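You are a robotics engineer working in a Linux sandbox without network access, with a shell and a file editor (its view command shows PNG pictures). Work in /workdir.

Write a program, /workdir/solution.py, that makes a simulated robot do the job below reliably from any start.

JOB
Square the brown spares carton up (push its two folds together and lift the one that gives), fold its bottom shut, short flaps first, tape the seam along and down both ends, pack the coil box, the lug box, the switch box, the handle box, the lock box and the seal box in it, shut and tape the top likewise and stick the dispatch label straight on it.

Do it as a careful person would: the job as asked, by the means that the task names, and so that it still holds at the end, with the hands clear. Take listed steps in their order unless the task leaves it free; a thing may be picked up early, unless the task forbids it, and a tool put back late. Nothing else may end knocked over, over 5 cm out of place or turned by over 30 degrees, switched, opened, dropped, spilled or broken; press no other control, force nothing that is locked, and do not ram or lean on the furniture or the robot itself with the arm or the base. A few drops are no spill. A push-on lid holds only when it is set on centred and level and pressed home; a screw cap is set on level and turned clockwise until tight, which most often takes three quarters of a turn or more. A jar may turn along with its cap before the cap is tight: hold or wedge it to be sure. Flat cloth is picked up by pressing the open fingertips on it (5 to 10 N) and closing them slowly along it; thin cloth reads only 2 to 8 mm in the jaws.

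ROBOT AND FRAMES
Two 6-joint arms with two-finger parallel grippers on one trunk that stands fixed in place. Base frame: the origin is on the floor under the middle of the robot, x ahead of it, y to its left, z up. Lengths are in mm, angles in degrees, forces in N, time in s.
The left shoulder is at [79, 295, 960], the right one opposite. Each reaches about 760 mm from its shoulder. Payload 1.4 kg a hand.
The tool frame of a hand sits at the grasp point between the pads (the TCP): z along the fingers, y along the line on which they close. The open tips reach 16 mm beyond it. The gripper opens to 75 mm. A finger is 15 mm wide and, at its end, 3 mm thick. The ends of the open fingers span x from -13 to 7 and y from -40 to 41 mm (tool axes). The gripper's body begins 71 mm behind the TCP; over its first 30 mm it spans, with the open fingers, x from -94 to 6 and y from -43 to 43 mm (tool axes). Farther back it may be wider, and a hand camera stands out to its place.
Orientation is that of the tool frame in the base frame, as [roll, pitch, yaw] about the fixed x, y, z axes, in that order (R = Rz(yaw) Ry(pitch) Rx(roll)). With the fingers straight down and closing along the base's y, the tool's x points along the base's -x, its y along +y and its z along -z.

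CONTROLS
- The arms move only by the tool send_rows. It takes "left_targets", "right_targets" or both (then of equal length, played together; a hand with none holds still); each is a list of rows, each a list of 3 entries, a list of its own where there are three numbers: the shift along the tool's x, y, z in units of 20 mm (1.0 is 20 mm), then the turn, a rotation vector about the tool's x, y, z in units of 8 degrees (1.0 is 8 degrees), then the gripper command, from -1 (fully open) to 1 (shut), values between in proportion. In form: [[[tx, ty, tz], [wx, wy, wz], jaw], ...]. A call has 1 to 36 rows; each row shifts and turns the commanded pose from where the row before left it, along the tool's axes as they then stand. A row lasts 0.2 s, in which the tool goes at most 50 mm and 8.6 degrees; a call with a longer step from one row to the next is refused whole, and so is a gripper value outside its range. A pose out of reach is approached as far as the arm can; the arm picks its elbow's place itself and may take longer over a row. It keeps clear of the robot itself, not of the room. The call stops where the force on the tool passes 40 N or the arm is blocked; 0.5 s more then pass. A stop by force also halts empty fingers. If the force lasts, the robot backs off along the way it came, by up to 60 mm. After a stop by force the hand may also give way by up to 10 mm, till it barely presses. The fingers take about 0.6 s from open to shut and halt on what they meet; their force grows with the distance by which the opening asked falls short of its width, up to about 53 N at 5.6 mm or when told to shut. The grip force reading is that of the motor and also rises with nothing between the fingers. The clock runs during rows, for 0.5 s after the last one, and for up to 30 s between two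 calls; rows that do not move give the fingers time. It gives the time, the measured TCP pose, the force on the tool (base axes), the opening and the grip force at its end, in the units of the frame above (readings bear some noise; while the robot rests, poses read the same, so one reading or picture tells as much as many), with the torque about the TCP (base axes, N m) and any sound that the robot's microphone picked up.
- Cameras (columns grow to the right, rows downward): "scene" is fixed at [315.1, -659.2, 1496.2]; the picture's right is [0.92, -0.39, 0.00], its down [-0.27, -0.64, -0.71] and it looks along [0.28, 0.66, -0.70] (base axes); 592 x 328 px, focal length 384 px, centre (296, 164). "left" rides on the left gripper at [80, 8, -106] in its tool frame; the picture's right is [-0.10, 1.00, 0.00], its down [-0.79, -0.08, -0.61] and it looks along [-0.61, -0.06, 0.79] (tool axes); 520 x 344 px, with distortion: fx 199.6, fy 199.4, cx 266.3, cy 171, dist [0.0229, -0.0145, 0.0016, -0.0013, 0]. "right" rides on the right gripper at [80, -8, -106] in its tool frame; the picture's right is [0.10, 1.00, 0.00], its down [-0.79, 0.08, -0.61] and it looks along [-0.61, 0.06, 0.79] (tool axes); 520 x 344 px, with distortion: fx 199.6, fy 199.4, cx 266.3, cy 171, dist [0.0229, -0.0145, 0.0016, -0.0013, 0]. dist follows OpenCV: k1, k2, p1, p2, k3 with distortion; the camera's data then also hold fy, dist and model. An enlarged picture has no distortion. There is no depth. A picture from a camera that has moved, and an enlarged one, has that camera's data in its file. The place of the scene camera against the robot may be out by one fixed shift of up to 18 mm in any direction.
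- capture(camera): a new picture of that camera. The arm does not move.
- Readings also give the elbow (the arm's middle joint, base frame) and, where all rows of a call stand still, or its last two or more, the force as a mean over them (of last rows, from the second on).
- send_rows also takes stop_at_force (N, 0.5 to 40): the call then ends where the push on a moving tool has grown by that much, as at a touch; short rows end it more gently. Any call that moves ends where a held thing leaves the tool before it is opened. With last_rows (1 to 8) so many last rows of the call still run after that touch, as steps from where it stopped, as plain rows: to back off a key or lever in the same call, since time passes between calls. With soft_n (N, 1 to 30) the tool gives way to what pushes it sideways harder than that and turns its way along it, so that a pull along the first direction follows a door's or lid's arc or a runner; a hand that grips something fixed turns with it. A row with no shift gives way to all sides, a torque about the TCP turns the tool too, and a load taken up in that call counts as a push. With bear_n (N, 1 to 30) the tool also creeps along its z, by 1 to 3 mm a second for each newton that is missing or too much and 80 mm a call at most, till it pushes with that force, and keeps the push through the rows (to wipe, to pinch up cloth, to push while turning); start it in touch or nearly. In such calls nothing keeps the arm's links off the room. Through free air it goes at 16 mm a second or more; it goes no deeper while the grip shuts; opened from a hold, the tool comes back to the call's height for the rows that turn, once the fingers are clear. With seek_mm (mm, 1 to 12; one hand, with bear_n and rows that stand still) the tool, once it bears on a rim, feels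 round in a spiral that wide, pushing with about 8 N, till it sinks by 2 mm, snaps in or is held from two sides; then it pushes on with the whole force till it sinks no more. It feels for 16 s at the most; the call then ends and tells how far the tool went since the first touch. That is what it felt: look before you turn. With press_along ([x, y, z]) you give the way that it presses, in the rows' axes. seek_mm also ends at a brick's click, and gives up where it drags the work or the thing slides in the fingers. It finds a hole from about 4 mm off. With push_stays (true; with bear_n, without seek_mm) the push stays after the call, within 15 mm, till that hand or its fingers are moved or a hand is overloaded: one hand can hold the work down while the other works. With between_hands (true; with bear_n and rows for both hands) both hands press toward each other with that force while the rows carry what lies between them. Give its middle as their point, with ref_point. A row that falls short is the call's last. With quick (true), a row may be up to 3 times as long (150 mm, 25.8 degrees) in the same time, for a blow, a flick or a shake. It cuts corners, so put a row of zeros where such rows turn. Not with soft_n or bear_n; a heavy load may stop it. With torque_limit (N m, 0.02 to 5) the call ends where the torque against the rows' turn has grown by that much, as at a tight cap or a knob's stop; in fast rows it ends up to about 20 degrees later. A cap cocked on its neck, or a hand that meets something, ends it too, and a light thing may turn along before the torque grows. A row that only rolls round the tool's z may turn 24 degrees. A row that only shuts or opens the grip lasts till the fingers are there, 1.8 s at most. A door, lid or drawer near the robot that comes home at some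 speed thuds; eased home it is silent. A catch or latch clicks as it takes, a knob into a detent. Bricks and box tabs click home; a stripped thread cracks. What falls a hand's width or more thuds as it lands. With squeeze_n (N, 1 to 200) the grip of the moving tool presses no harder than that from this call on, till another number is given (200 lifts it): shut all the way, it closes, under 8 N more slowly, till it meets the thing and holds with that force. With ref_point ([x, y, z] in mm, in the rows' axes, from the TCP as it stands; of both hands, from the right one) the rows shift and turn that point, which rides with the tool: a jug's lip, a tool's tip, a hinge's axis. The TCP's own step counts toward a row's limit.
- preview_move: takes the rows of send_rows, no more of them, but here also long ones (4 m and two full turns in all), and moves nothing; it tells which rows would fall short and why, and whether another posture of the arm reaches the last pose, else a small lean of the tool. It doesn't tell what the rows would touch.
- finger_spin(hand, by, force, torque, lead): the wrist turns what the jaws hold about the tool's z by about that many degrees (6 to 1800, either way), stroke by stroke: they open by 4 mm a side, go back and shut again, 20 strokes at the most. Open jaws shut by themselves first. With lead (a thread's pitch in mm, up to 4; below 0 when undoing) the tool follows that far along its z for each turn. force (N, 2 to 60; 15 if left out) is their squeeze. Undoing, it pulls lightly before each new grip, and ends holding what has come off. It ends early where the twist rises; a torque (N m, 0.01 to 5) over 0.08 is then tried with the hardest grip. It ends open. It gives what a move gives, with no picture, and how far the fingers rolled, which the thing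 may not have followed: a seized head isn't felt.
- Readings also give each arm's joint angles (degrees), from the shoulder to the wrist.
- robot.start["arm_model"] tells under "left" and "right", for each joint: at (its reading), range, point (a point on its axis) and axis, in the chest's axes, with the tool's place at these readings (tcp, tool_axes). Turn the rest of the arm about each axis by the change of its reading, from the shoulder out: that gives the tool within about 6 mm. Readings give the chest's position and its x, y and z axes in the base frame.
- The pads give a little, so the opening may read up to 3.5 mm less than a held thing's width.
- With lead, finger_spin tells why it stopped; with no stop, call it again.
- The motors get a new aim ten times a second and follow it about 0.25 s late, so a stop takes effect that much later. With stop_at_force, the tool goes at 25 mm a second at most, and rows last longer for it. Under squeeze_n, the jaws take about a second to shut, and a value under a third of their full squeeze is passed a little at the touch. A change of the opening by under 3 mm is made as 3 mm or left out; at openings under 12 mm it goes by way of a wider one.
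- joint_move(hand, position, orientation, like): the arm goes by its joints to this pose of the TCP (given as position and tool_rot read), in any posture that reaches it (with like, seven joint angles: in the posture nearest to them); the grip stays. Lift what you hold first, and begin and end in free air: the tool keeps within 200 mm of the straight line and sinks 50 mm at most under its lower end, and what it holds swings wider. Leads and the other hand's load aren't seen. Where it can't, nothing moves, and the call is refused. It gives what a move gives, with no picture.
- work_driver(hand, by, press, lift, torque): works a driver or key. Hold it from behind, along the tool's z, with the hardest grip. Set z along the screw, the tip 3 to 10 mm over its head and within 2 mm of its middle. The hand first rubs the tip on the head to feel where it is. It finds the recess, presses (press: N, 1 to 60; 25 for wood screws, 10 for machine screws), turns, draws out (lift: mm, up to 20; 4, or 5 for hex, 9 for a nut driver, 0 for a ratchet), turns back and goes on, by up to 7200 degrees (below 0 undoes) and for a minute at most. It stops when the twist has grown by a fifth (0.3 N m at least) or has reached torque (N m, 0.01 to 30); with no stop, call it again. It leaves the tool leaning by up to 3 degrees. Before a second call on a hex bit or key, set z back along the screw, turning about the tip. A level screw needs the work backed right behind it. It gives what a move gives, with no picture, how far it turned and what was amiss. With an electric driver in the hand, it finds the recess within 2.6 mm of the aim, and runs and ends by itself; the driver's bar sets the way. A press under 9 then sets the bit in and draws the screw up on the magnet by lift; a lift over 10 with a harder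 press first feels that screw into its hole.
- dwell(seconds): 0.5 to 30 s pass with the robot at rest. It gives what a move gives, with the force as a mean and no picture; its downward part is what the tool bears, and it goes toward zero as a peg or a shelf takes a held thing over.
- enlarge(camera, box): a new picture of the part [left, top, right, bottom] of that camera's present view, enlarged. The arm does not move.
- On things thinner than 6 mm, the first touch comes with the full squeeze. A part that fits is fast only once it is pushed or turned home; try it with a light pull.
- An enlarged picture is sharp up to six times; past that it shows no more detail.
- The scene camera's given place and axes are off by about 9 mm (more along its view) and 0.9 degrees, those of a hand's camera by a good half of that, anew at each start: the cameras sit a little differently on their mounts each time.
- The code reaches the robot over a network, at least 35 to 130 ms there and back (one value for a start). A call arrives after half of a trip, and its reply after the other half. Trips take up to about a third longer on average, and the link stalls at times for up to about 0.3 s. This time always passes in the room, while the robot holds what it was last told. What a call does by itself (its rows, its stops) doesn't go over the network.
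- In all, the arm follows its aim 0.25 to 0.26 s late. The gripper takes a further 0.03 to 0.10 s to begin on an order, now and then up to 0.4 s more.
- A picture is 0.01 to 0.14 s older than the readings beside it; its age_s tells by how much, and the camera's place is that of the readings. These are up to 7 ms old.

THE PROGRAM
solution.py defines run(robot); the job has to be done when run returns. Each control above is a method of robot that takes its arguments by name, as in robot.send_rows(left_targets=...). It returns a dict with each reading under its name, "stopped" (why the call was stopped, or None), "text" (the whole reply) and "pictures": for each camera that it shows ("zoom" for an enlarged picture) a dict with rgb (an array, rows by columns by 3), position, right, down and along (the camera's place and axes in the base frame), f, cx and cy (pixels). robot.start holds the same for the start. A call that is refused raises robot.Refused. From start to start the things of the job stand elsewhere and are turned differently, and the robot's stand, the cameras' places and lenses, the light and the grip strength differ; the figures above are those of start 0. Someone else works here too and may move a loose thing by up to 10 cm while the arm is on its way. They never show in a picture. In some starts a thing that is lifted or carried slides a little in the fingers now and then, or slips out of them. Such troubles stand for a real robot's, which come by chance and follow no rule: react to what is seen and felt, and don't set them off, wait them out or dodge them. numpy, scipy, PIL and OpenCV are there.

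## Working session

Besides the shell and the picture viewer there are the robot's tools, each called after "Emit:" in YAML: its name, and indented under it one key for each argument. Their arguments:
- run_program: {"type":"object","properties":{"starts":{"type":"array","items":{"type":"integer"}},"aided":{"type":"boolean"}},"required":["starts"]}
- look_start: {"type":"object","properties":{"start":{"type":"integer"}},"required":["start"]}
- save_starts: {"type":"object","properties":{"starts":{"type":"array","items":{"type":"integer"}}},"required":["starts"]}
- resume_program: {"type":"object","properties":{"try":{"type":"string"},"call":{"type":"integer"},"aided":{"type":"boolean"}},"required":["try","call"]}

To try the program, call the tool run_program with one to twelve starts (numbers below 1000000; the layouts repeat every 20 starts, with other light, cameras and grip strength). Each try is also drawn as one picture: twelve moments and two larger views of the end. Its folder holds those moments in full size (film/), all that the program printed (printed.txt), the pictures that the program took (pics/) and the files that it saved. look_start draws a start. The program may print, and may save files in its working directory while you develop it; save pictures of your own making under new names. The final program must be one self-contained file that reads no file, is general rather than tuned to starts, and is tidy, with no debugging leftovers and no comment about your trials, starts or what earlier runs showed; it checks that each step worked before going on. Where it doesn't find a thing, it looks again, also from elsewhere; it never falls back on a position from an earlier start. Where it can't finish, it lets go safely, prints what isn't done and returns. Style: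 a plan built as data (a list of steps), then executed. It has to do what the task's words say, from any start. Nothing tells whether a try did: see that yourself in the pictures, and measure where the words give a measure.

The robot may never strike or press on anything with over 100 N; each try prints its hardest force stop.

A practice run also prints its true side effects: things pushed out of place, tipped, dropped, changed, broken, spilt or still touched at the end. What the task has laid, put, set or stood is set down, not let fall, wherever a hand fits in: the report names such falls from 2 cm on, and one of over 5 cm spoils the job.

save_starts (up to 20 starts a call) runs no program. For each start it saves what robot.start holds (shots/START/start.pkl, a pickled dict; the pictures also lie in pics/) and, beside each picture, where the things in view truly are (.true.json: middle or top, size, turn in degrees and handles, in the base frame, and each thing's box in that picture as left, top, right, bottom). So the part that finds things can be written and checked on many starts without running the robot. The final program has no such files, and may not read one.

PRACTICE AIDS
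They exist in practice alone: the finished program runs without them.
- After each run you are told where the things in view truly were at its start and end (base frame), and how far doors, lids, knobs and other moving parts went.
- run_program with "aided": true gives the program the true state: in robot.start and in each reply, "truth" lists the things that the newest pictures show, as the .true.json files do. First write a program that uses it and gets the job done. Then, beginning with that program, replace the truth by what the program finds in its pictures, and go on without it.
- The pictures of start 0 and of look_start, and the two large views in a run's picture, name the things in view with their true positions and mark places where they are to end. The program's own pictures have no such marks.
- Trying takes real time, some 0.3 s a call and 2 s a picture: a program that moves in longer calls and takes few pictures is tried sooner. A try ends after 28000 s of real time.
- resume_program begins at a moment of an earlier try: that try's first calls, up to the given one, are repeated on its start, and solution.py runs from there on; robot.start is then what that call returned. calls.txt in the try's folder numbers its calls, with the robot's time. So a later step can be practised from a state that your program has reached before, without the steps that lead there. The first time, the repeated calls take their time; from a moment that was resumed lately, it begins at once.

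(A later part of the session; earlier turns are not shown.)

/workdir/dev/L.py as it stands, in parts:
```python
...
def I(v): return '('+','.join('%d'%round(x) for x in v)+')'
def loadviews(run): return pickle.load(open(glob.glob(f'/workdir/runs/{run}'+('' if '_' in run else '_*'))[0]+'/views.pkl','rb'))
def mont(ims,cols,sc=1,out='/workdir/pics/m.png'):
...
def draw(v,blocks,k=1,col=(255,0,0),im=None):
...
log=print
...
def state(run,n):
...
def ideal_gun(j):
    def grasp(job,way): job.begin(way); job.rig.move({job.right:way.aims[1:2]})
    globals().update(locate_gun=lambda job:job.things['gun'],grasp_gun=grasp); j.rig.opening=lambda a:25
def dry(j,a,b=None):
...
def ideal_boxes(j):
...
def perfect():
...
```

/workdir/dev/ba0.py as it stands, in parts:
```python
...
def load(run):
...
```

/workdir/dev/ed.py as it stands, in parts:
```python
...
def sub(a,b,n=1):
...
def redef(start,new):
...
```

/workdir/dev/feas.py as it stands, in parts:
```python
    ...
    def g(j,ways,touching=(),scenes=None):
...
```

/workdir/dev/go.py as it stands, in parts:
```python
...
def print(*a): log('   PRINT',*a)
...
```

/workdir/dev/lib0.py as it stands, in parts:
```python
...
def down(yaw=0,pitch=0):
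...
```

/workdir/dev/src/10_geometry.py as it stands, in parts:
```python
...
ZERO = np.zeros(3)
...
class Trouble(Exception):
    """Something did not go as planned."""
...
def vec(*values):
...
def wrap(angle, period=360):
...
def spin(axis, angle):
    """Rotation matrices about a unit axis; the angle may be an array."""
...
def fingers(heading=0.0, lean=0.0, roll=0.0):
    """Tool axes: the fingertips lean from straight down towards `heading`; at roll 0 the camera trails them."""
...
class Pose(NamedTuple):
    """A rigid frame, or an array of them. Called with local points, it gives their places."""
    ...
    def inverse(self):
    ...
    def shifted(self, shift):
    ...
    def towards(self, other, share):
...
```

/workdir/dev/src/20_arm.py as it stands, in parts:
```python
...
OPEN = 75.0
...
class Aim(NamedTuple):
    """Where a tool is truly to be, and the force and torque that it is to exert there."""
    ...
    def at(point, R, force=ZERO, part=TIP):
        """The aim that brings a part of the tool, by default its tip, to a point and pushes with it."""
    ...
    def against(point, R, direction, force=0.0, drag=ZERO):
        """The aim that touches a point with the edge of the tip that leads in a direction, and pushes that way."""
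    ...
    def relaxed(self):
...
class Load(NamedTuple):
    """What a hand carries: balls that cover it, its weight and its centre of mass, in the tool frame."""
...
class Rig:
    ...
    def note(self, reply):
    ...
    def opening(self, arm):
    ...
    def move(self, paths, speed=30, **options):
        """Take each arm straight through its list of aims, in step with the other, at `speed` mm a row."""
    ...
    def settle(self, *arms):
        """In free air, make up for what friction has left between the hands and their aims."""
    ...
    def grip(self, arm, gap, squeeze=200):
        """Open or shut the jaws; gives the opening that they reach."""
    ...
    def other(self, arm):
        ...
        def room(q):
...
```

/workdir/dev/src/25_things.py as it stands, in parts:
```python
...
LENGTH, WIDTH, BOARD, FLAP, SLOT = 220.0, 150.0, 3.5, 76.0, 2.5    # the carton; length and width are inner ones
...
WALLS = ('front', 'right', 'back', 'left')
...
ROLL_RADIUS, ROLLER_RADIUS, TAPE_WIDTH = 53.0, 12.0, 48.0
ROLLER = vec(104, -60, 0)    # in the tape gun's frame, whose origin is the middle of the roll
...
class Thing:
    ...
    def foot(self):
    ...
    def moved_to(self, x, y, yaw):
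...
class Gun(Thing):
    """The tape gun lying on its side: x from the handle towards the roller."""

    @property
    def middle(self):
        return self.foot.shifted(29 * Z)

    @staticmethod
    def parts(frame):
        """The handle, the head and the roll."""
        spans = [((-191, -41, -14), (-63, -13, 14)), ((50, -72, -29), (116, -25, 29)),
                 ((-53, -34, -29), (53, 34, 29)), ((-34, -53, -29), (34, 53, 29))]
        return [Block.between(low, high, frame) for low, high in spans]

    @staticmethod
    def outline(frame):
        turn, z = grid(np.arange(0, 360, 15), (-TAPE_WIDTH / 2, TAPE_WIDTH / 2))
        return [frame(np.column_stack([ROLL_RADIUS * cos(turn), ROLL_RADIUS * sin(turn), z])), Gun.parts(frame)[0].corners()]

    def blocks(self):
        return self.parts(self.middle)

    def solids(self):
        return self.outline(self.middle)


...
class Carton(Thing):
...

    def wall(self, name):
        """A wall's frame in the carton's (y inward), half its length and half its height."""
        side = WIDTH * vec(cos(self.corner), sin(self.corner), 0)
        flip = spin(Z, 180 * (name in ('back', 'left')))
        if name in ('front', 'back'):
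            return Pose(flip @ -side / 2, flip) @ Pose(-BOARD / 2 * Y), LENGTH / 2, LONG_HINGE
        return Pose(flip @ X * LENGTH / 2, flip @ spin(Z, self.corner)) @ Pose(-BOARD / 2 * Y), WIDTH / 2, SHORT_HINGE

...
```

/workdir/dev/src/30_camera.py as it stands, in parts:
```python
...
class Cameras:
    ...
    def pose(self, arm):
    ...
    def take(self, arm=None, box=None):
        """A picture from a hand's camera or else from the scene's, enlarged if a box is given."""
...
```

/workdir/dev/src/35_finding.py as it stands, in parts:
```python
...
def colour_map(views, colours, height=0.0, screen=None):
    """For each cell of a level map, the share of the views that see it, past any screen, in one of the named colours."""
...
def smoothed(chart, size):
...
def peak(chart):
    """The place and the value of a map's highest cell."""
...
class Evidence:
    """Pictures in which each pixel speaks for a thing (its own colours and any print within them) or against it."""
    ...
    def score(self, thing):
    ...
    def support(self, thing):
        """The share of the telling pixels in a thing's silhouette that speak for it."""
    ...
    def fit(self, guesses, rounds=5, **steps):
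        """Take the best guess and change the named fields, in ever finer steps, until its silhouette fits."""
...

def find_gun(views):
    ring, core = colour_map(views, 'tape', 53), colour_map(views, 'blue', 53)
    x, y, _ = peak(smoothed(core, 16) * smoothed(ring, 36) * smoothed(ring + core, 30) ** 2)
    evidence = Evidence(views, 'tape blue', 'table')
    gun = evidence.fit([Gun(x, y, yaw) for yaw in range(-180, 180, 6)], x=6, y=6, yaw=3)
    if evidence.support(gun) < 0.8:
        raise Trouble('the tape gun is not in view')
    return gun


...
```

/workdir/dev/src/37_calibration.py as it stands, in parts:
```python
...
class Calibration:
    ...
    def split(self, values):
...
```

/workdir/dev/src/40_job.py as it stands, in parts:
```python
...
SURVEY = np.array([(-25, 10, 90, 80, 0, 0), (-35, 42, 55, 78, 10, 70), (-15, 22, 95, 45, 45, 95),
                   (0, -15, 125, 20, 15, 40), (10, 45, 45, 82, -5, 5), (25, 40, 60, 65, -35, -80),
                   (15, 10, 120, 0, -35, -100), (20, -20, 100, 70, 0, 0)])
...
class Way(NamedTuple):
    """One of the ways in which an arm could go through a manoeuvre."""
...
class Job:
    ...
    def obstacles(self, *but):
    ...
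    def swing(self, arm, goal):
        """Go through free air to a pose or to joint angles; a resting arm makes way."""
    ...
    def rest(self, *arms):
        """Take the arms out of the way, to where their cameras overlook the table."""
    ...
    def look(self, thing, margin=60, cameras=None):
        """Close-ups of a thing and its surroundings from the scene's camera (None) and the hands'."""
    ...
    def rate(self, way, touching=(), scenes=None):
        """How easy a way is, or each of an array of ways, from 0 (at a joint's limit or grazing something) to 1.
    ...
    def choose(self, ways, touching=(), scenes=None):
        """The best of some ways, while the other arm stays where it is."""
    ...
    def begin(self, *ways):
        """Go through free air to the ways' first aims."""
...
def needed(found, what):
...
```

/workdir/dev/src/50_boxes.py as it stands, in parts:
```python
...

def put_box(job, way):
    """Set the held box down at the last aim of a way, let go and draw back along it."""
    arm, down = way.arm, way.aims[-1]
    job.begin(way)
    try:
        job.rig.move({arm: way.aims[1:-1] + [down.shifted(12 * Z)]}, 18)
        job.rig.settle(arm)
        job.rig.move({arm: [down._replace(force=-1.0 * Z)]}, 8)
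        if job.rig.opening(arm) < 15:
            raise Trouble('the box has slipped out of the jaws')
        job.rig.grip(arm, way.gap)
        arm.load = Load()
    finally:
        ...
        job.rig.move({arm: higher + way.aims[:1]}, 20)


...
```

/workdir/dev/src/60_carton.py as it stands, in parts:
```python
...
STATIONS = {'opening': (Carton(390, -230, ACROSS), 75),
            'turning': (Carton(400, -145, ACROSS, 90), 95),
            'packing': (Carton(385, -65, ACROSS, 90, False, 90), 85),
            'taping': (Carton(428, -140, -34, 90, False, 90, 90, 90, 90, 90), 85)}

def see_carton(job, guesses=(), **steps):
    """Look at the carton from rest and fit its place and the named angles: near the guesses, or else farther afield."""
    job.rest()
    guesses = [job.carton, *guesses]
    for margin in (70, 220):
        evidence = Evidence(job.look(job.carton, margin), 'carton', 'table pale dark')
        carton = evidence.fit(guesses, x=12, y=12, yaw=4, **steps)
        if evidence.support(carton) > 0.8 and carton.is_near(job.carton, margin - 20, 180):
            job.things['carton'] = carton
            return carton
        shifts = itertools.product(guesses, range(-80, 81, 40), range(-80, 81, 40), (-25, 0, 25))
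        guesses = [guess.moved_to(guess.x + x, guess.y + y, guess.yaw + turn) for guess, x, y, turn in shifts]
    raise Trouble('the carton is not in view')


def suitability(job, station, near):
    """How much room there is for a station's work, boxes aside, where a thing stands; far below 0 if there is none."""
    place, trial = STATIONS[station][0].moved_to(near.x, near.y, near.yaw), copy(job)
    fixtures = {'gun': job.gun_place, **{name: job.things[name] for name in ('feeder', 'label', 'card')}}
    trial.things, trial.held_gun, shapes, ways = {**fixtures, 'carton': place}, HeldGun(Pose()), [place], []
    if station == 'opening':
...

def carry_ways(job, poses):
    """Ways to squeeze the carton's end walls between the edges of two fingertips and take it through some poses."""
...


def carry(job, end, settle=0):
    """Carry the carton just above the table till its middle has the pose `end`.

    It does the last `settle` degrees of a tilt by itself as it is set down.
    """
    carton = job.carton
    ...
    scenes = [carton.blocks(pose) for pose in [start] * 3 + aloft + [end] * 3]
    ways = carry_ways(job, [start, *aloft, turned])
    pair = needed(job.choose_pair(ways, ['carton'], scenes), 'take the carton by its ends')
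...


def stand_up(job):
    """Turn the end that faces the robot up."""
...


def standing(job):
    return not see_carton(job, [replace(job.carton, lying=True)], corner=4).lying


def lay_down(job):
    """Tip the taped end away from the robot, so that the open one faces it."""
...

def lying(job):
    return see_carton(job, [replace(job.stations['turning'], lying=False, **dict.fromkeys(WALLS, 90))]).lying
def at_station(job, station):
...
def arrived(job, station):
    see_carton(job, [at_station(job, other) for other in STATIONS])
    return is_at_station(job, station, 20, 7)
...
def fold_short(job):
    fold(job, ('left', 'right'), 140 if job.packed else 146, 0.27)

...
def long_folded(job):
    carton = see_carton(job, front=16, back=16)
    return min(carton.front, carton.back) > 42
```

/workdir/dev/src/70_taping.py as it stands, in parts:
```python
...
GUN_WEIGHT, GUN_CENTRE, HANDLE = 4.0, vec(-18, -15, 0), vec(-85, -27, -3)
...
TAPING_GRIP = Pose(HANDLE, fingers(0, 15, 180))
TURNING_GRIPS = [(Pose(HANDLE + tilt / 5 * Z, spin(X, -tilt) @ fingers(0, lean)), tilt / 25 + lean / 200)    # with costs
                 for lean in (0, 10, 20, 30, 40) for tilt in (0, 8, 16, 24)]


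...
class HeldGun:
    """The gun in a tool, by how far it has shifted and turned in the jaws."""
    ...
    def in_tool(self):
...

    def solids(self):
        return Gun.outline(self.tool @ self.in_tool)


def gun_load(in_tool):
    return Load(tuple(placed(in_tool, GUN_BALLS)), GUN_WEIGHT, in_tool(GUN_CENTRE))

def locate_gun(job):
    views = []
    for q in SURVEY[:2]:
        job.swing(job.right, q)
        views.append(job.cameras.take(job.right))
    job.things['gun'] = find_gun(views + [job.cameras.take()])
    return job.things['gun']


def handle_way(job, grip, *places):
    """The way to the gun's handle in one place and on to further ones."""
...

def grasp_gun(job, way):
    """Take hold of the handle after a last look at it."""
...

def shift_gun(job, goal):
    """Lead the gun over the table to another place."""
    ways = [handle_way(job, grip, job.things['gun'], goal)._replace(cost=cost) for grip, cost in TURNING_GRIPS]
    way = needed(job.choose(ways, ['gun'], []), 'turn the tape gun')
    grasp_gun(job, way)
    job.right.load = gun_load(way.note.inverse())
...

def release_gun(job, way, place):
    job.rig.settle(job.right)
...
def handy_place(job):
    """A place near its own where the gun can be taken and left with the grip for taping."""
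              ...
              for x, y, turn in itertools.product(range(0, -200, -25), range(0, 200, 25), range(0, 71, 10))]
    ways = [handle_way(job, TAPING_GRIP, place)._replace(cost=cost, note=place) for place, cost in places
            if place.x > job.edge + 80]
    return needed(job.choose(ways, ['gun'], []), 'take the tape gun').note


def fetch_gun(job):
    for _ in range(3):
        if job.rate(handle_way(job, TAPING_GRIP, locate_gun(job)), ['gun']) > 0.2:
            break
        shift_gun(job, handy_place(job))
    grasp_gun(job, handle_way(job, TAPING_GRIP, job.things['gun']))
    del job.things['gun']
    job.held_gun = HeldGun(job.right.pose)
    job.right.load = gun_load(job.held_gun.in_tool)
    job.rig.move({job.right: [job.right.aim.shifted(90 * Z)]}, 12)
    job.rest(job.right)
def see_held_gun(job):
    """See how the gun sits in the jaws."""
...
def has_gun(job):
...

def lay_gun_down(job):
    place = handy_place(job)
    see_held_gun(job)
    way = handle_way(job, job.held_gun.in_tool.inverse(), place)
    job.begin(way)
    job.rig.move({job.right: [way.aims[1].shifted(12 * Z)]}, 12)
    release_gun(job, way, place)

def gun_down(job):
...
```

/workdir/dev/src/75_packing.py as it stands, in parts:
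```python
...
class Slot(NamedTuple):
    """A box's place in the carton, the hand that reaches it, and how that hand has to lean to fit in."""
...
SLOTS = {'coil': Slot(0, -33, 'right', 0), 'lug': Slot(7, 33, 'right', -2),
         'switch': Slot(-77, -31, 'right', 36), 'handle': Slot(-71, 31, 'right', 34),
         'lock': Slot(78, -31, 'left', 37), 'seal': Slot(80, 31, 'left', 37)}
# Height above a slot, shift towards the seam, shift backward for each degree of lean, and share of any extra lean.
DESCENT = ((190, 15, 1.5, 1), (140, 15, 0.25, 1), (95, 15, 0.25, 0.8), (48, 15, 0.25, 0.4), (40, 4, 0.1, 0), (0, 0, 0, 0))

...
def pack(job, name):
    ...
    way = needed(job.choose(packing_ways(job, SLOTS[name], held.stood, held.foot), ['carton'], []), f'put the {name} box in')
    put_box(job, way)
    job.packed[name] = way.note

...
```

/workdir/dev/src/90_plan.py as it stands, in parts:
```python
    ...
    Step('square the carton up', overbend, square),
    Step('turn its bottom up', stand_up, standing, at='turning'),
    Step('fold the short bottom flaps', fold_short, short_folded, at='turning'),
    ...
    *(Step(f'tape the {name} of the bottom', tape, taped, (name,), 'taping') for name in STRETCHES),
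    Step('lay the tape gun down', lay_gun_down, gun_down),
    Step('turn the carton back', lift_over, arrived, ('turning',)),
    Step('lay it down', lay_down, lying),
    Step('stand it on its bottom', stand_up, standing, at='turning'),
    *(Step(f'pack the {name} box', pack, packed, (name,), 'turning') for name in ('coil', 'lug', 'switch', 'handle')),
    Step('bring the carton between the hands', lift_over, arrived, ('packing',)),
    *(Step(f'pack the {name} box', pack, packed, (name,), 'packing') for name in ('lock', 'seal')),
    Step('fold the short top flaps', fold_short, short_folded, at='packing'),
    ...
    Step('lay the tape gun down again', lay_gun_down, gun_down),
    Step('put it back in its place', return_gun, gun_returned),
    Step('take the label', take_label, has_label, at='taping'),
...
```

```bash
cd /workdir/dev && cp -r src /workdir/dev/cache/src_072 && cat > y_.py <<'E'
from ed import *
# ---- gun in any attitude
sub('''    """The tape gun lying on its side: x from the handle towards the roller."""

    @property
    def middle(self):
        return self.foot.shifted(29 * Z)
''','''    """The tape gun: x from the handle towards the roller. It belongs on its side, but may have rolled over in a fall."""
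    roll: float = 0.0

    @property
    def middle(self):
        turned = Pose(R=spin(X, self.roll) @ spin(Z, np.interp(self.roll, (-180, -90, 0, 90, 180), (0, -20, 0, 6, 0))))
        points = np.concatenate([*self.outline(turned), turned(ROLLER - ROLLER_RADIUS * Y + np.outer((-29, 29), Z))])
        return self.foot @ turned.shifted(-points[:, 2].min() * Z)

    def is_near(self, other, length, angle):
        return self.roll == other.roll and super().is_near(other, length, angle)
''')
redef("def find_gun(",'''def find_gun(views, rolls=(0,)):
    ring, core = colour_map(views, 'tape', 53), colour_map(views, 'blue', 53)
    x, y, _ = peak(smoothed(core, 16) * smoothed(ring, 36) * smoothed(ring + core, 30) ** 2)
    evidence = Evidence(views, 'tape blue', 'table')
    spots = [(x, y), peak(smoothed(ring, 25) ** 2 * smoothed(core, 80))[:2]]
    fits = [evidence.fit([Gun(*spot, yaw + turn, roll) for turn in range(0, 90, 6)], rounds=2, x=10, y=10, yaw=5)
            for spot, roll, yaw in itertools.product(spots, rolls, range(-180, 180, 90))]
    gun = evidence.fit([max(fits, key=lambda fit: evidence.score(fit) * (1 - 0.03 * bool(fit.roll)))], x=4, y=4, yaw=2)
    if evidence.support(gun) < 0.8:
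        raise Trouble('the tape gun is not in view')
    return gun
''')
sub('''TURNING_GRIPS = [(Pose(HANDLE + tilt / 5 * Z, spin(X, -tilt) @ fingers(0, lean)), tilt / 25 + lean / 200)    # with costs
                 for lean in (0, 10, 20, 30, 40) for tilt in (0, 8, 16, 24)]
''','')
redef("def locate_gun(",'''def locate_gun(job):
    views = []
    for q in SURVEY[:min(2 + job.attempt, 4)]:
        job.swing(job.right, q)
        views.append(job.cameras.take(job.right))
    job.things['gun'] = find_gun(views + [job.cameras.take()], (0, 90, -90, 180))
    return job.things['gun']
''')
redef("def handle_way(",'''def handle_way(job, grip, place, goal=None, cost=0.0):
    """The way down to the gun's handle, down to a goal for the gun, and off the handle there."""
    goal = goal or place
    first, last, out = Aim(place.middle @ grip), Aim(goal.middle @ grip), goal.middle.R @ place.middle.R[2]
    return Way(job.right, [first.shifted(70 * Z), first, last.shifted(70 * Z), last, last.shifted(70 * out)], 62, cost, (grip, goal))
''')
redef("def grasp_gun(",'''def pick_gun(job, way):
    """Take the gun up by its handle after a last look at it."""
    planned, (grip, _) = job.things['gun'], way.note
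    job.begin(way)
    evidence = Evidence([job.cameras.take(job.right)], 'tape blue', 'table')
    gun = evidence.fit([planned], x=4, y=4, yaw=2)
    if evidence.support(gun) < 0.8 or not gun.is_near(planned, 15, 8):
        raise Trouble('the tape gun has been moved')
    grasp = Aim(gun.middle @ grip)
    job.rig.move({job.right: [grasp.shifted(35 * Z), grasp]}, 15)
    job.rig.settle(job.right)
    if not 18 < job.rig.grip(job.right, 0) < 32:
        raise Trouble('the jaws missed the handle')
    del job.things['gun']
    job.right.load = gun_load(grip.inverse())
    job.rig.move({job.right: [way.aims[0]]}, 12)


def put_gun(job, way):
    """Set the gun down at the goal of a way, let the table take its weight, and let go."""
    arm, (over, down, away), (_, goal) = job.right, way.aims[2:], way.note
    job.swing(arm, over.pose)
    job.rig.move({arm: [down.shifted(12 * Z)]}, 12)
    job.rig.settle(arm)
    job.rig.move({arm: [down]}, 6)
    arm.aim, arm.load = Aim.at(down.pose(arm.load.centre), down.pose.R, GUN_WEIGHT * Z, arm.load.centre), Load()
    job.things['gun'] = goal
    job.rig.move({arm: [down]}, 6)
    job.rig.grip(arm, way.gap)
    job.rig.move({arm: [away]}, 20)


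def shifting_ways(job, goal):
    """Ways to take the gun to a goal or part of the way; a gun that has rolled over is tipped towards its side."""
    gun = job.things['gun']
    rolls, turns = {0: [0], 180: [-105, 105]}.get(gun.roll, [0.45 * gun.roll]), range(-120, 121, 40) if gun.roll else [0]
    grips = [(Pose(HANDLE - heading / 4 * X + abs(tilt) / 5 * Z, spin(X, -tilt - gun.roll) @ fingers(heading, lean)),
              abs(tilt) / 25 + lean / 200 + heading / 400)
             for heading, lean, tilt in itertools.product((0, 180), range(0, 41, 10), range(-24, 25, 8))]
    grips = [(grip, cost) for grip, cost in grips if job.rate(handle_way(job, grip, gun), ['gun']) > 0]
    for share, roll, turn in itertools.product((1, 0.6, 0.3), rolls, turns):
        stop = gun.towards(goal, share)
        stop = replace(stop, yaw=stop.yaw + turn, roll=roll)
        if stop.is_near(goal, 1, 1) or stop.room(job.obstacles('gun')) > 15:
            yield from (handle_way(job, grip, gun, stop, cost + 4 * (1 - share) + abs(turn) / 100) for grip, cost in grips)
''')
redef("def shift_gun(",'''def shift_gun(job, goal):
    way = needed(job.choose(shifting_ways(job, goal), ['gun'], []), 'move the tape gun')
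    pick_gun(job, way)
    put_gun(job, way)
''')
redef("def release_gun(","")
sub('''    ways = [handle_way(job, TAPING_GRIP, place)._replace(cost=cost, note=place) for place, cost in places
            if place.x > job.edge + 80]
    return needed(job.choose(ways, ['gun'], []), 'take the tape gun').note
''','''    ways = [handle_way(job, TAPING_GRIP, place, cost=cost) for place, cost in places if place.x > job.edge + 80]
    return needed(job.choose(ways, ['gun'], []), 'take the tape gun').note[1]
''')
redef("def fetch_gun(",'''def fetch_gun(job):
    for _ in range(5):
        gun = locate_gun(job)
        way = handle_way(job, TAPING_GRIP, gun)
        if not gun.roll and job.rate(way, ['gun']) > 0.2:
            pick_gun(job, way)
            job.held_gun = HeldGun(job.right.pose)
            return job.rest(job.right)
        shift_gun(job, handy_place(job))
''')
redef("def lay_gun_down(",'''def lay_gun_down(job):
    if has_gun(job):
        see_held_gun(job)
        put_gun(job, handle_way(job, job.held_gun.in_tool.inverse(), handy_place(job)))
    elif not gun_down(job):
        shift_gun(job, handy_place(job))
''')
sub("lay_gun_down, gun_down)","lay_gun_down, gun_down, tries=7)",2)
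sub("return_gun, gun_returned)","return_gun, gun_returned, tries=7)")
# ---- carton attitudes
sub('''    def wall(self, name):''','''    def tipped(self):
        """The carton after a quarter turn that takes its top away from the robot."""
        if self.lying:
            return replace(self, lying=False)
        return replace(self, lying=True, lower=self.front, **dict.fromkeys(WALLS, self.lower))

    @property
    def is_rigid(self):
        return 90 in (self.lower, self.front)

    @property
    def centre_of_mass(self):
        blocks = self.blocks(Pose())
        return np.average([block.pose.p for block in blocks], axis=0, weights=[block.half.prod() for block in blocks])

    def wall(self, name):''')
redef("def see_carton(",'''def see_carton(job, guesses=(), **steps):
    """Look at the carton from rest and fit its place and the named angles: near the guesses, or else farther afield."""
    job.rest()
    afield = list(itertools.product(range(-80, 81, 40), range(-80, 81, 40), (-25, 0, 25)))
    for margin, shifts in ((70, [ZERO]), (220, afield)):
        evidence = Evidence(job.look(job.carton, margin), 'carton', 'table pale dark')
        fits = [evidence.fit([guess.moved_to(guess.x + x, guess.y + y, guess.yaw + turn) for x, y, turn in shifts],
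                             rounds=3, x=12, y=12, yaw=4, **steps) for guess in (job.carton, *guesses)]
        carton = evidence.fit(fits, x=12, y=12, yaw=4, **steps)
        if evidence.support(carton) > 0.8 and carton.is_near(job.carton, margin - 20, 180):
            job.things['carton'] = carton
            return carton
    raise Trouble('the carton is not in view')


def see_carried(job, guesses=()):
    """Look at the carton after it has been carried, when it may have swung round between the fingertips."""
    once = job.carton.tipped()
    return see_carton(job, [*guesses, *[once, once.tipped(), once.tipped().tipped()] * job.carton.is_rigid])
''')
redef("def carry_ways(",'''def carry_ways(job, poses, hold):
    """Ways to squeeze the carton between the edges of two fingertips, either side of `hold`, and take it through poses."""
    lifts = [ZERO] + [job.carton_weight / 2 * Z] * (len(poses) - 2) + [ZERO]
    squeeze = 11 if job.carton.is_rigid else 5
    for arm, phase, lean, flip in itertools.product(job.arms, range(0, 360, 4), (20, 28, 33, 38, 46, 55), (0, 180)):
        own, spot = spin(X, phase) @ spin(Y, arm.side * lean) @ spin(Z, 90 + flip), hold - arm.side * (LENGTH / 2 + BOARD) * X
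        aims = [Aim.against(pose(spot), pose.R @ own, arm.side * pose.R[:, 0], squeeze, lift) for pose, lift in zip(poses, lifts)]
        first, last = aims[0].relaxed(), aims[-1].relaxed()
        before, after = (-arm.side * pose.R[:, 0] for pose in (poses[0], poses[-1]))
        yield Way(arm, [first.shifted(25 * before), first, *aims, last, last.shifted(25 * after)], cost=abs(38 - lean) / 100)
''')
sub('''    It does the last `settle` degrees of a tilt by itself as it is set down.
''','''    It does the last `settle` degrees of a tilt by itself as it is set down. For a tilt it is held at its centre
    of mass, and otherwise higher up, so that it hangs level.
''')
sub("carry_ways(job, [start, *aloft, turned])","carry_ways(job, [start, *aloft, turned], carton.centre_of_mass if settle else 20 * Z)")
redef("def stand_up(",'''def tip_over(job):
    """Turn the side that faces the robot up."""
    goal = at_station(job, 'turning').tipped()
    carry(job, goal.middle @ Pose(R=spin(X, 180 * goal.lying)), settle=12)
    job.things['carton'] = goal
''')
redef("def standing(",'''def bottom_up(job):
    return not see_carton(job, [job.carton.tipped()]).lying
''')
redef("def lay_down(",'''def top_in_front(job):
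    return see_carried(job).lower == 90
''')
redef("def lying(",'''def top_up(job):
    return top_in_front(job) and not job.carton.lying
''')
sub("see_carton(job, [at_station(job, other) for other in STATIONS])","see_carried(job, [at_station(job, other) for other in STATIONS])")
sub("'turn its bottom up', stand_up, standing","'turn its bottom up', tip_over, bottom_up")
sub("'lay it down', lay_down, lying)","'lay it down', tip_over, top_in_front, at='turning')")
sub("'stand it on its bottom', stand_up, standing, at='turning')","'stand it on its bottom', tip_over, top_up, at='turning', tries=7)")
sub("140 if job.packed else 146","146")
sub("""    carton = see_carton(job, front=16, back=16)
""","""    guesses = [replace(job.carton, front=front, back=back) for front, back in ((5, 54), (54, 5), (5, 5))]
    carton = see_carton(job, guesses, front=16, back=16)
""")
E
python3 y_.py; sed -n '/^def move_box/,$p' src/50_boxes.py; sed -n 1,30p src/50_boxes.py; grep -n "def towards" -A4 src/10_geometry.py
```

```text
def move_box(job, name):
    """Move a box to where it is out of the way and handier for packing."""
    def ways_to(box):
        feet, worth = free_places(job, name, box)
        rated = [(job.merit([way], [name]), way) for way in every_grasp(job, box)]
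        best = -50
        for merit, way in sorted(rated, key=lambda pair: -pair[0]):
            if merit + worth.max(initial=-99) > best + 0.3:
                onward = np.max(worth + merits_at(job, name, way._replace(cost=1), box.foot, feet))
                best = max(best, merit + onward)
                yield way._replace(cost=way.cost - onward)

    set_box_down(job, pick_box(job, name, ways_to))


def is_remote(job, points):
    """Whether places are beyond the left hand's reach, so that the standing carton would cut them off."""
    return norm((points - job.left.base)[..., :2]) > 615


def boxes_in_the_way(job):
    def has_to_go(name, box):
        if is_remote(job, box.foot.p) and job.merit(every_grasp(job, box), [name]) > -9:
            return True
        return box.room(work_zone(job)) < 0

    return sorted((name for name in BOXES if has_to_go(name, job.things[name])), key=lambda name: job.things[name].x)


def work_zone(job):
    """The room that the carton and the left hand need."""
    opening = job.stations['opening']
    shapes = [(slid(job.carton, opening, share), 8) for share in (0.25, 0.5, 0.75)]
    shapes += [(shape, 22) for shape in (opening.bent(130), *job.stations.values())]
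    return [Block(shape.hull.pose, shape.hull.half + margin) for shape, margin in shapes]


def make_room(job):
    for _ in BOXES:
        for name in boxes_in_the_way(job)[:1]:
            move_box(job, name)


def room_made(job):
    job.rest()
    note_boxes(job, [job.cameras.take(camera) for camera in (None, *job.arms)])
    for name in BOXES.keys() - job.things.keys():
        locate_box(job, name)
    return not boxes_in_the_way(job)


# ------------------------------------------------------------------------------------------------------- boxes

BOX_SQUEEZE = 12


class HeldBox(NamedTuple):
    """A box in the jaws: the way by which it was taken, how it stood, and its foot in the tool frame."""
    name: str
    way: Way
    stood: Cuboid
    foot: Pose


def note_boxes(job, views, names=BOXES):
    """Bring the places of the boxes on the table up to date."""
    cells = np.stack([MAP_X, MAP_Y, np.full_like(MAP_X, TABLE + 20), np.zeros_like(MAP_X)], axis=-1)[:, :, None]
    fixtures = [block for name in ('gun', 'feeder', 'card') if name in job.things for block in job.things[name].blocks()]
    region = (clearance(cells, fixtures) > 15) & (MAP_X > job.edge) & (MAP_X < job.things['card'].x)
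    region &= (MAP_Y < job.left_end) & (MAP_Y > job.gun_place.y + 150)
    for name in names:
        elsewhere = name in job.packed or any(arm.load.box and arm.load.box.name == name for arm in job.arms)
        box = None if elsewhere else find_box(views, name, region, screen=job.carton.hull)
        job.things.pop(name, None)
        if box:
            job.things[name] = box


def grasps(arm, box, leans=(0, 10, 20, 30, 40, 50, 60), tilts=(0, -8, 8, -16, 16)):
    """Ways to come down on a box, best with the first lean; their note is the width that the jaws will meet."""
    for quarter, lean, tilt, play in itertools.product(range(4), leans, tilts, (22, 13)):
102:    def towards(self, other, share):
103-        turn = from_rotvec(to_rotvec(self.R.T @ other.R) * share)
104-        return Pose(self.p + (other.p - self.p) * share, self.R @ turn)
105-
106-    def distance(self, other):
```

```bash
cd /workdir/dev && cat > y_.py <<'E'
from ed import *
sub("""    return see_carton(job, [*guesses, *[once, once.tipped(), once.tipped().tipped()] * job.carton.is_rigid])
""","""    tipped = [once, once.tipped(), once.tipped().tipped()] if job.carton.is_rigid and not job.packed else []
    return see_carton(job, [*guesses, *tipped])
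""")
sub("carton.centre_of_mass if settle else 20 * Z","carton.centre_of_mass if settle else 20 * start.R[2]")
redef("def put_box(",'''def put_box(job, way, tolerance=np.inf):
    """Set the held box down at the last aim of a way, let go and draw back along it."""
    arm, down = way.arm, way.aims[-1]
    job.begin(way)
    try:
        for aims in filter(None, (way.aims[1:-1], [down.shifted(12 * Z)])):
            job.rig.move({arm: aims}, 18)
            job.rig.settle(arm)
        job.rig.move({arm: [down._replace(force=-1.0 * Z)]}, 8)
        if job.rig.opening(arm) < 15:
            raise Trouble('the box has slipped out of the jaws')
        if arm.pose.p[2] > down.pose.p[2] + tolerance:
            raise Trouble('the box has met something on its way down')
        job.rig.grip(arm, way.gap)
        arm.load = Load()
    finally:
        higher = [aim for aim in way.aims[:0:-1] if aim.pose.p[2] > arm.aim.pose.p[2]]
        job.rig.move({arm: higher + way.aims[:1]}, 20)
''')
sub("    put_box(job, way)\n","    put_box(job, way, 9 + 3 * job.attempt)\n")
sub("(48, 15, 0.25, 0.4), (40, 4, 0.1, 0)","(52, 15, 0.25, 0.4), (44, 3, 0.03, 0)")
sub("Slot(-77, -31, 'right', 36), 'handle': Slot(-71, 31","Slot(-78, -31, 'right', 36), 'handle': Slot(-73, 31")
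sub("Slot(78, -31, 'left', 37), 'seal': Slot(80, 31","Slot(78, -31, 'left', 37), 'seal': Slot(81, 31")
sub("pack, packed, (name,), 'turning')","pack, packed, (name,), 'turning', 6)")
sub("pack, packed, (name,), 'packing')","pack, packed, (name,), 'packing', 6)")
E
python3 y_.py; cat feas.py; cat > y_.py <<'E'
from L import *
import re
for d in sorted(glob.glob('/workdir/runs/07[12]_*')):
    V,T,job=loadviews(d.split('/')[-1]); L={n:T for n,k,r,T in pickle.load(open(d+'/log.pkl','rb'))}
    out=[]
    for a,b,c in zip(V,V[1:],V[2:]):
        if a.n>40 and a.arm is job.right and b.arm is job.right and c.arm is None and abs(b.motors[job.right]-SURVEY[1]).max()<8:
            t=[L[n]['blue tape gun'] for n in (a.n,b.n,c.n) if 'blue tape gun' in L[n]][0]; t0=time.time()
            try: g=find_gun([a,b,c],(0,90,-90,180)); out.append('%s%d r%d/%d %.1fs'%(I(job.G(t['centre'])-g.middle((-37.5,-9.5,0))),wrap(g.yaw-t['yaw']),g.roll,t['tilt'],time.time()-t0))
            except Trouble as e: out.append('X')
    print(d[-2:],*out[:5])
E
python3 y_.py
```

```text
from lay import *
import traceback
L.WHY=0; E={}; perfect()
def rec(f):
    def g(j,ways,touching=(),scenes=None):
        r=f(j,ways,touching,scenes)
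        if r is not None:
            ws=[r] if isinstance(r,Way) else r; e=min(j.rate(w,touching,scenes) for w in ws)
            if len(ws)==2: e=min(e,apart(*[w.arm.balls(w.joints(),w.gap) for w in ws]))
            E[j.k]=min(E.get(j.k,1),e)
        return r
    return g
Job.choose=rec(Job.choose); Job.choose_pair=rec(Job.choose_pair)
MOVES=[]
_mb=L.move_box
def mb(j,n): MOVES.append(n[:2]); _mb(j,n)
L.move_box=mb
def whole(j,a=1,b=len(PLAN),skip=()):
    E.clear(); MOVES.clear(); t=time.time(); L.find_feeder=lambda *a:(j.things['feeder'],j.things['label']); j.look=lambda *a,**k:[]; msg=''
    try:
        for k in range(a,b):
            if k in skip: continue
            if PLAN[k].act is lay_label:
                j.k=k; j.begin(needed(j.choose(laying_ways(j), ['carton'], []), 'bring label')); lay_label(j)
            else: dry(j,k,k+1)
            if k==2: dry(j,2,3)
            if k==1 and boxes_in_the_way(j): dry(j,1,2); msg+='again '+str(boxes_in_the_way(j))
    except Trouble as e: msg+='FAIL %d %s %s'%(j.k,e,[f.name for f in traceback.extract_tb(e.__traceback__)][2:])
    return ' '.join('%d:%.2f'%(k,e) for k,e in E.items() if e<.3)+' '+','.join(MOVES)+' '+msg+' %ds'%(time.time()-t)
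if __name__=='__main__':
    for s in (map(int,sys.argv[1:]) if sys.argv[1:] else range(20)):
        j=mkjob(s); print(s,*[n[:2]+I((c.x,c.y)) for n,c in j.stations.items() if c!=STATIONS[n][0]],whole(j),flush=True)
t1 (0,2,0)0 r0/0 0.9s (3,0,0)1 r0/0 0.9s (2,1,0)1 r0/0 0.9s (1,0,0)2 r0/0 1.0s
10 (-5,1,0)0 r0/0 0.9s (-3,-1,0)1 r0/0 0.8s
t2 (-2,1,0)0 r0/0 0.9s (-4,0,0)0 r0/0 0.8s (-3,1,0)0 r0/0 0.8s (-3,1,0)0 r0/0 0.9s (-3,2,0)1 r0/0 1.0s
t9
21 (1,1,0)1 r0/0 0.9s (1,-1,0)1 r0/0 0.9s (0,-1,0)1 r0/0 0.9s
23 (3,2,0)0 r0/0 0.9s (4,2,0)0 r0/0 1.0s (29,-25,2)0 r90/90 1.1s (34,-29,2)0 r90/90 1.2s (27,-22,2)-1 r90/90 1.1s
24 (-2,-1,0)1 r0/0 0.9s (-2,-1,0)1 r0/0 0.9s (-1,-1,0)1 r0/0 0.9s
25 (0,2,0)0 r0/0 1.0s (3,0,0)0 r0/0 1.0s (2,1,0)1 r0/0 1.0s
26 (-2,0,0)0 r0/0 0.9s (-1,-2,0)0 r0/0 0.9s (0,-1,0)1 r0/0 1.0s (-1,-1,0)1 r0/0 1.0s (-1,-1,0)0 r0/0 1.0s
29 (-2,6,0)1 r0/0 1.0s
30 (-3,-1,0)3 r0/0 1.0s (-3,-1,0)2 r0/0 0.9s (-4,-2,0)3 r0/0 0.9s
32
34
35 (-1,2,0)0 r0/0 0.9s (-1,-2,0)1 r0/0 0.9s (-2,-2,0)0 r0/0 0.9s
```

```bash
cd /workdir/dev && cat > y_.py <<'E'
from L import *
V,T,job=loadviews('072_start23')
W=[v for v in V if 309<v.n<=313]; g=find_gun(W,(0,90,-90,180)); print(g, g.middle((-127,-27,0)), job.G(T['blue tape gun']['handles'][0]))
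mont([draw(v,g.blocks()) for v in W[1:2]],1,1)
# carton attitudes
for s in (21,30,29,35,24):
    V,T,job=loadviews(f'072_start{s}'); L=pickle.load(open(f'/workdir/runs/072_start{s}/log.pkl','rb'))
    ns=[int(l.split('#')[1]) for l in open(f'/workdir/runs/072_start{s}/log.txt') if l[:5] in('== 17','== 18','== 19') or l.startswith('== 16') and 'AGAIN' in l]
    for n in ns:
        W=[v for v in V if n-5<v.n<=n]; t=[T['carton'] for m,k,r,T in L if m<=n and 'carton' in T][-1]
        ev=Evidence(W,'carton','table pale dark'); c=replace(job.stations['turning'],lying=False,**dict.fromkeys(WALLS,90)); out=[]
        for k in 'ABCD':
            f=ev.fit([c],rounds=3,x=12,y=12,yaw=4); out.append((k,ev.score(f),f.x)); c=c.tipped()
        m=max(o[1] for o in out); print(s,n,len(W),*['%s%d@%d'%(k,100*sc/m,x) for k,sc,x in out],I(t['centre']),t['tilt'])
E
python3 y_.py
```

```text
Gun(x=np.float64(474.75), y=np.float64(-472.0), yaw=np.float64(134.5), roll=90) [ 561.3 -560.1  760.6] [ 595.  -589.2  772. ]
21 410 3 A100@397 B92@445 C99@397 D92@370 (315,-144,866) 90
21 428 3 A100@394 B92@442 C99@394 D93@367 (314,-140,866) 90
21 447 3 A100@319 B94@367 C99@319 D94@292 (238,-141,862) 88
21 465 3 A99@343 B93@388 C100@340 D93@316 (261,-139,866) 90
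21 483 3 A100@352 B93@397 C99@352 D93@325 (270,-145,866) 90
21 501 3 A99@355 B92@403 C100@352 D93@328 (272,-142,866) 90
30 435 3 A100@400 B92@448 C99@400 D92@373 (336,-159,866) 90
30 454 3 A94@352 B100@400 C93@352 D98@325 (412,-157,895) 180
30 472 3 A93@355 B100@400 C93@352 D98@325 (414,-158,895) 180
30 490 3 A93@352 B100@400 C92@352 D98@325 (413,-157,895) 180
30 508 3 A93@349 B100@394 C92@349 D98@319 (408,-158,895) 180
29 421 5 A100@245 B94@287 C99@245 D94@218 (173,-160,838) 66
29 440 3 A100@353 B92@401 C99@353 D92@326 (277,-158,866) 90
29 459 3 A94@308 B100@353 C94@305 D98@278 (355,-154,895) 180
29 478 3 A99@353 B92@401 C100@353 D92@326 (431,-153,792) 90
35 442 3 A100@397 B91@445 C99@397 D91@370 (319,-143,866) 90
35 460 3 A94@355 B100@400 C93@355 D98@325 (399,-143,895) 180
35 478 3 A94@349 B100@397 C94@349 D99@322 (394,-144,895) 180
35 496 3 A99@418 B91@466 C100@418 D91@391 (494,-145,792) 90
24 429 3 A100@400 B89@448 C99@400 D89@373 (334,-143,866) 90
24 448 3 A91@352 B100@400 C91@352 D98@325 (410,-142,895) 180
24 466 3 A99@400 B90@445 C100@397 D90@370 (486,-141,792) 90
```

View /workdir/pics/m.png

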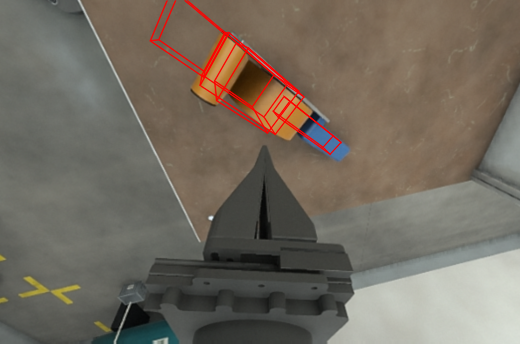

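```bash
cd /workdir/dev && cat > y_.py <<'E'
from ed import *
sub('''    def solids(self):
        return self.outline(self.middle)
''','''    def solids(self):
        middle = self.middle
        tape = [(x, y, z) for x, y in ((20, -49), (100, -72), (116, -62), (104, -48)) for z in (-24, 24)]
        return self.outline(middle) + [middle(tape)] * (abs(self.roll) == 90)
''')
redef("def see_carried(",'''def see_carried(job, guesses=()):
    """Look at the carton after it has been carried; while it is empty, it may have swung round between the fingertips."""
    onward = job.carton.tipped()
    swung = [onward.tipped().tipped()] + [onward] * onward.lying
    return see_carton(job, [*guesses, *swung * (job.carton.is_rigid and not job.packed)])
''')
E
python3 y_.py; cat > y_.py <<'E'
from L import *
import re
for d in sorted(glob.glob('/workdir/runs/07[12]_*')):
    V,T,job=loadviews(d.split('/')[-1]); L={n:T for n,k,r,T in pickle.load(open(d+'/log.pkl','rb'))}
    out=[]
    for a,b,c in zip(V,V[1:],V[2:]):
        if a.n>40 and a.arm is job.right and b.arm is job.right and c.arm is None and abs(b.motors[job.right]-SURVEY[1]).max()<8:
            t=[L[n]['blue tape gun'] for n in (a.n,b.n,c.n) if 'blue tape gun' in L[n]][0]; t0=time.time(); ev=Evidence([a,b,c],'tape blue','table'); ev0=Evidence.support; Evidence.support=lambda *a:1
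            sc=[ev.score(find_gun([a,b,c],(r,))) for r in (0,90,-90,180)]; Evidence.support=ev0
            try: g=find_gun([a,b,c],(0,90,-90,180)); out.append('%s r%d/%d %s'%(I(job.G(t['centre'])-g.middle((-37.5,-9.5,0))),g.roll,t['tilt'],I(vec(*sc[1:])/sc[0]*100)))
            except Trouble as e: out.append('X')
            if len(out)>3: break
    if out: print(d[-2:],*out[:5])
E
python3 y_.py
```

```text
t1 (0,2,0) r0/0 (65,60,93) (3,0,0) r0/0 (47,67,89) (2,1,0) r0/0 (55,71,93) (1,0,0) r0/0 (56,70,94)
10 (-5,1,0) r0/0 (53,43,93) (-3,-1,0) r0/0 (49,57,89)
t2 (-2,1,0) r0/0 (56,64,92) (-4,0,0) r0/0 (41,50,87) (-3,1,0) r0/0 (43,55,89) (-3,1,0) r0/0 (40,50,86)
21 (1,1,0) r0/0 (58,55,92) (1,-1,0) r0/0 (44,68,88) (0,-1,0) r0/0 (44,68,88)
23 (3,2,0) r0/0 (63,55,86) (4,2,0) r0/0 (79,79,89) (4,3,0) r-90/90 (132,166,100) (3,2,0) r-90/90 (132,167,99)
24 (-2,-1,0) r0/0 (57,61,91) (-2,-1,0) r0/0 (47,60,89) (-1,-1,0) r0/0 (48,58,90)
25 (0,2,0) r0/0 (38,48,90) (3,0,0) r0/0 (43,69,85) (2,1,0) r0/0 (43,68,85)
26 (-2,0,0) r0/0 (61,28,87) (-1,-2,0) r0/0 (50,65,89) (0,-1,0) r0/0 (47,64,90) (-1,-1,0) r0/0 (48,65,90)
29 (-2,6,0) r0/0 (53,47,90)
30 (-3,-1,0) r0/0 (49,48,92) (-3,-1,0) r0/0 (46,58,90) (-4,-2,0) r0/0 (45,58,90)
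35 (-1,2,0) r0/0 (53,50,90) (-1,-2,0) r0/0 (45,65,87) (-2,-2,0) r0/0 (45,61,89)
```

```bash
cd /workdir/dev && python3 - <<'E'
s=open('L.py').read()
s=s.replace("def grasp(job,way): job.begin(way); job.rig.move({job.right:way.aims[1:2]})","def grasp(job,way): job.begin(way); job.rig.move({job.right:way.aims[1:2]}); job.rig.grip(job.right,0); del job.things['gun']; job.right.load=gun_load(way.note[0].inverse()); job.rig.move({job.right:way.aims[:1]})").replace("grasp_gun=grasp","pick_gun=grasp")
open('L.py','w').write(s)
E
cat > y_.py <<'E'
import L,traceback
from L import *
L.WHY=0; perfect(); rng=np.random.default_rng(int(sys.argv[1]))
for k in range(16):
    j=state('072_start23',305); ideal_gun(j); ideal_boxes(j); j.right.load=Load(); j.rest()
    while 1:
        g=Gun(rng.uniform(j.edge+70,560),rng.uniform(-620,-400),rng.uniform(-180,180),(0,90,-90,180)[k%4]) if k or sys.argv[1]=='1' else Gun(503,-500,134,-90)
        if g.room(j.obstacles())>0: break
    j.things['gun']=g; out=[I((g.x,g.y,g.yaw,g.roll))]; t=time.time(); goal=handy_place(j)
    try:
        for _ in range(6):
            if j.things['gun'].is_near(goal,5,5): out.append('ok'); break
            shift_gun(j,goal); g=j.things['gun']; g=j.things['gun']=replace(g,roll=90*round(g.roll/90)); out.append(I((g.x,g.y,g.yaw,g.roll))); j.rest()
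    except Trouble as e: out.append(str(e)+' '+traceback.extract_tb(e.__traceback__)[2].name)
    print(*out,'%ds'%(time.time()-t),flush=True)
E
export OMP_NUM_THREADS=1; python3 y_.py 0 >o1 2>&1 & python3 y_.py 1 > o2 2>&1; wait; cat o1 o2
```

```text
(503,-500,134,-90) there is no way to move the tape gun needed 0s
(491,-561,-165,90) there is no way to move the tape gun needed 0s
(373,-441,149,-90) (576,-453,-77,0) (576,-453,43,0) ok 1s
(485,-460,16,180) (576,-453,43,90) (576,-453,43,0) ok 2s
(548,-441,-179,0) there is no way to move the tape gun needed 0s
(403,-430,15,90) (576,-453,43,0) ok 1s
(427,-527,-170,-90) (576,-453,-437,0) (576,-453,-317,0) ok 1s
(394,-472,53,180) (576,-453,43,90) (576,-453,43,0) ok 3s
   NO WAY r (Pose(p=array([-130. ,  -27. ,    1.8]), R=array([[ 0.9, -0. , -0.5],
       [ 0.2, -0.9,  0.4],
       [-0.5, -0.4, -0.8]])), Gun(x=np.float64(540.6692684725753), y=np.float64(-486.03637522495427), yaw=np.float64(97.24823075364638), roll=0)) cost3.16 margin(36,41,-6,-6,-6) q3 =99 table=40 own() sep=481
(487,-536,179,0) there is no way to move the tape gun needed 0s
(556,-469,54,90) (576,-453,43,0) ok 0s
(501,-534,-131,-90) (576,-453,-37,0) (576,-453,43,0) ok 1s
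(507,-504,-68,180) (576,-453,43,90) (576,-453,43,0) ok 2s
(462,-424,156,0) (576,-453,43,0) ok 0s
(438,-494,-64,90) (576,-453,43,0) ok 1s
(483,-546,-39,-90) (576,-453,3,0) (576,-453,43,0) ok 1s
(539,-570,44,180) (576,-453,43,90) (576,-453,43,0) ok 2s
(467,-411,-128,0) (576,-453,43,0) ok 1s
(550,-551,-28,90) (576,-453,43,0) ok 0s
(527,-530,18,-90) (576,-453,3,0) (576,-453,43,0) ok 1s
(375,-454,14,180) (576,-453,43,90) (576,-453,43,0) ok 2s
(433,-447,-71,0) (576,-453,43,0) ok 0s
(456,-591,-35,90) (576,-453,43,0) ok 1s
(409,-562,90,-90) there is no way to move the tape gun needed 0s
(423,-513,173,180) (576,-453,43,90) (576,-453,43,0) ok 2s
(553,-461,15,0) (576,-453,43,0) ok 0s
(423,-585,169,90) there is no way to move the tape gun needed 0s
(468,-595,44,-90) (576,-453,-37,0) (576,-453,43,0) ok 1s
(518,-485,150,180) there is no way to move the tape gun needed 0s
(378,-504,-15,0) (576,-453,43,0) ok 0s
(382,-479,127,90) there is no way to move the tape gun needed 0s
(483,-563,122,-90) there is no way to move the tape gun needed 0s
(467,-508,91,180) (576,-453,43,90) (576,-453,43,0) ok 2s
```

```bash
cd /workdir/dev && cp y_.py gdry.py && cat > y_.py <<'E'
from ed import *
redef("def shifting_ways(",'''def gun_grips(gun):
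    """Grips on the lying gun, with their costs: on its handle, or on the roll if that stands on edge."""
    for (along, heading), lean, tilt in itertools.product(((0, 0), (-45, 180), (-85, 180)), range(0, 41, 10), range(-24, 25, 8)):
        point = gun.middle.p + 38 * Z if gun.on_edge else gun.middle(HANDLE + along * X) + abs(tilt) / 5 * Z
        tool = Pose(point, gun.foot.R @ spin(X, -tilt) @ fingers(heading, lean))
        yield gun.middle.inverse() @ tool, abs(tilt) / 25 + lean / 200 - along / 100


def shifting_ways(job, goal):
    """Ways to take the gun to a goal or part of the way; a gun that has rolled over is tipped towards its side."""
    gun = job.things['gun']
    grips = [(grip, cost) for grip, cost in gun_grips(gun) if job.rate(gun_way(job, grip, gun), ['gun']) > 0]
    rolls = (-105, 105) if gun.roll == 180 else [0.45 * gun.roll]
    for share, roll, turn in itertools.product((1, 0.6, 0.3), rolls, range(-120, 121, 40) if gun.roll else [0]):
        stop = gun.towards(goal, share)
        stop = replace(stop, yaw=stop.yaw + turn, roll=roll)
        if stop.is_near(goal, 1, 1) or stop.room(job.obstacles('gun')) > 15:
            yield from (gun_way(job, grip, gun, stop, cost + 4 * (1 - share) + abs(turn) / 100) for grip, cost in grips)
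''')
redef("def handle_way(",'''def handle_way(job, grip, place, goal=None, cost=0.0):
    """The way down to the gun, down to a goal for it, and off it there."""
    goal = goal or place
    first, last, out = Aim(place.middle @ grip), Aim(goal.middle @ grip), goal.middle.R @ place.middle.R[2]
    aims = [first.shifted(70 * Z), first, last.shifted(70 * Z), last, last.shifted(70 * out)]
    return Way(job.right, aims, OPEN if place.on_edge else 62, cost, (grip, goal))
''')
sub("handle_way(","gun_way(",0)
sub("* (abs(self.roll) == 90)","* self.on_edge")
sub('''    def is_near(self, other, length, angle):
        return self.roll''','''    @property
    def on_edge(self):
        return abs(self.roll) == 90

    def is_near(self, other, length, angle):
        return self.roll''')
sub("""    if not 18 < job.rig.grip(job.right, 0) < 32:
        raise Trouble('the jaws missed the handle')""","""    if job.rig.grip(job.right, 0) < 18:
        raise Trouble('the jaws missed the tape gun')""")
sub("Take the gun up by its handle after","Take the gun up after")
E
python3 y_.py; export OMP_NUM_THREADS=1; python3 gdry.py 0 >o1 2>&1 & python3 gdry.py 1 > o2 2>&1; wait; cat o1 o2 | grep -v "NO WAY" | (head -1; grep -v " ok "); (python3 feas.py 0 1 2 3 4 5 6 7 8 9 >o1 2>&1 & python3 feas.py 10 11 12 13 14 15 16 17 18 19 > o2 2>&1; wait); cat o1 o2 | cut -c1-200
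```

```text
(503,-500,134,-90) (576,-453,163,0) there is no way to move the tape gun needed 1s
Still running in the background as job /tmp/bash_jobs.1000/4aabbef3def7 (pid 13108).
```

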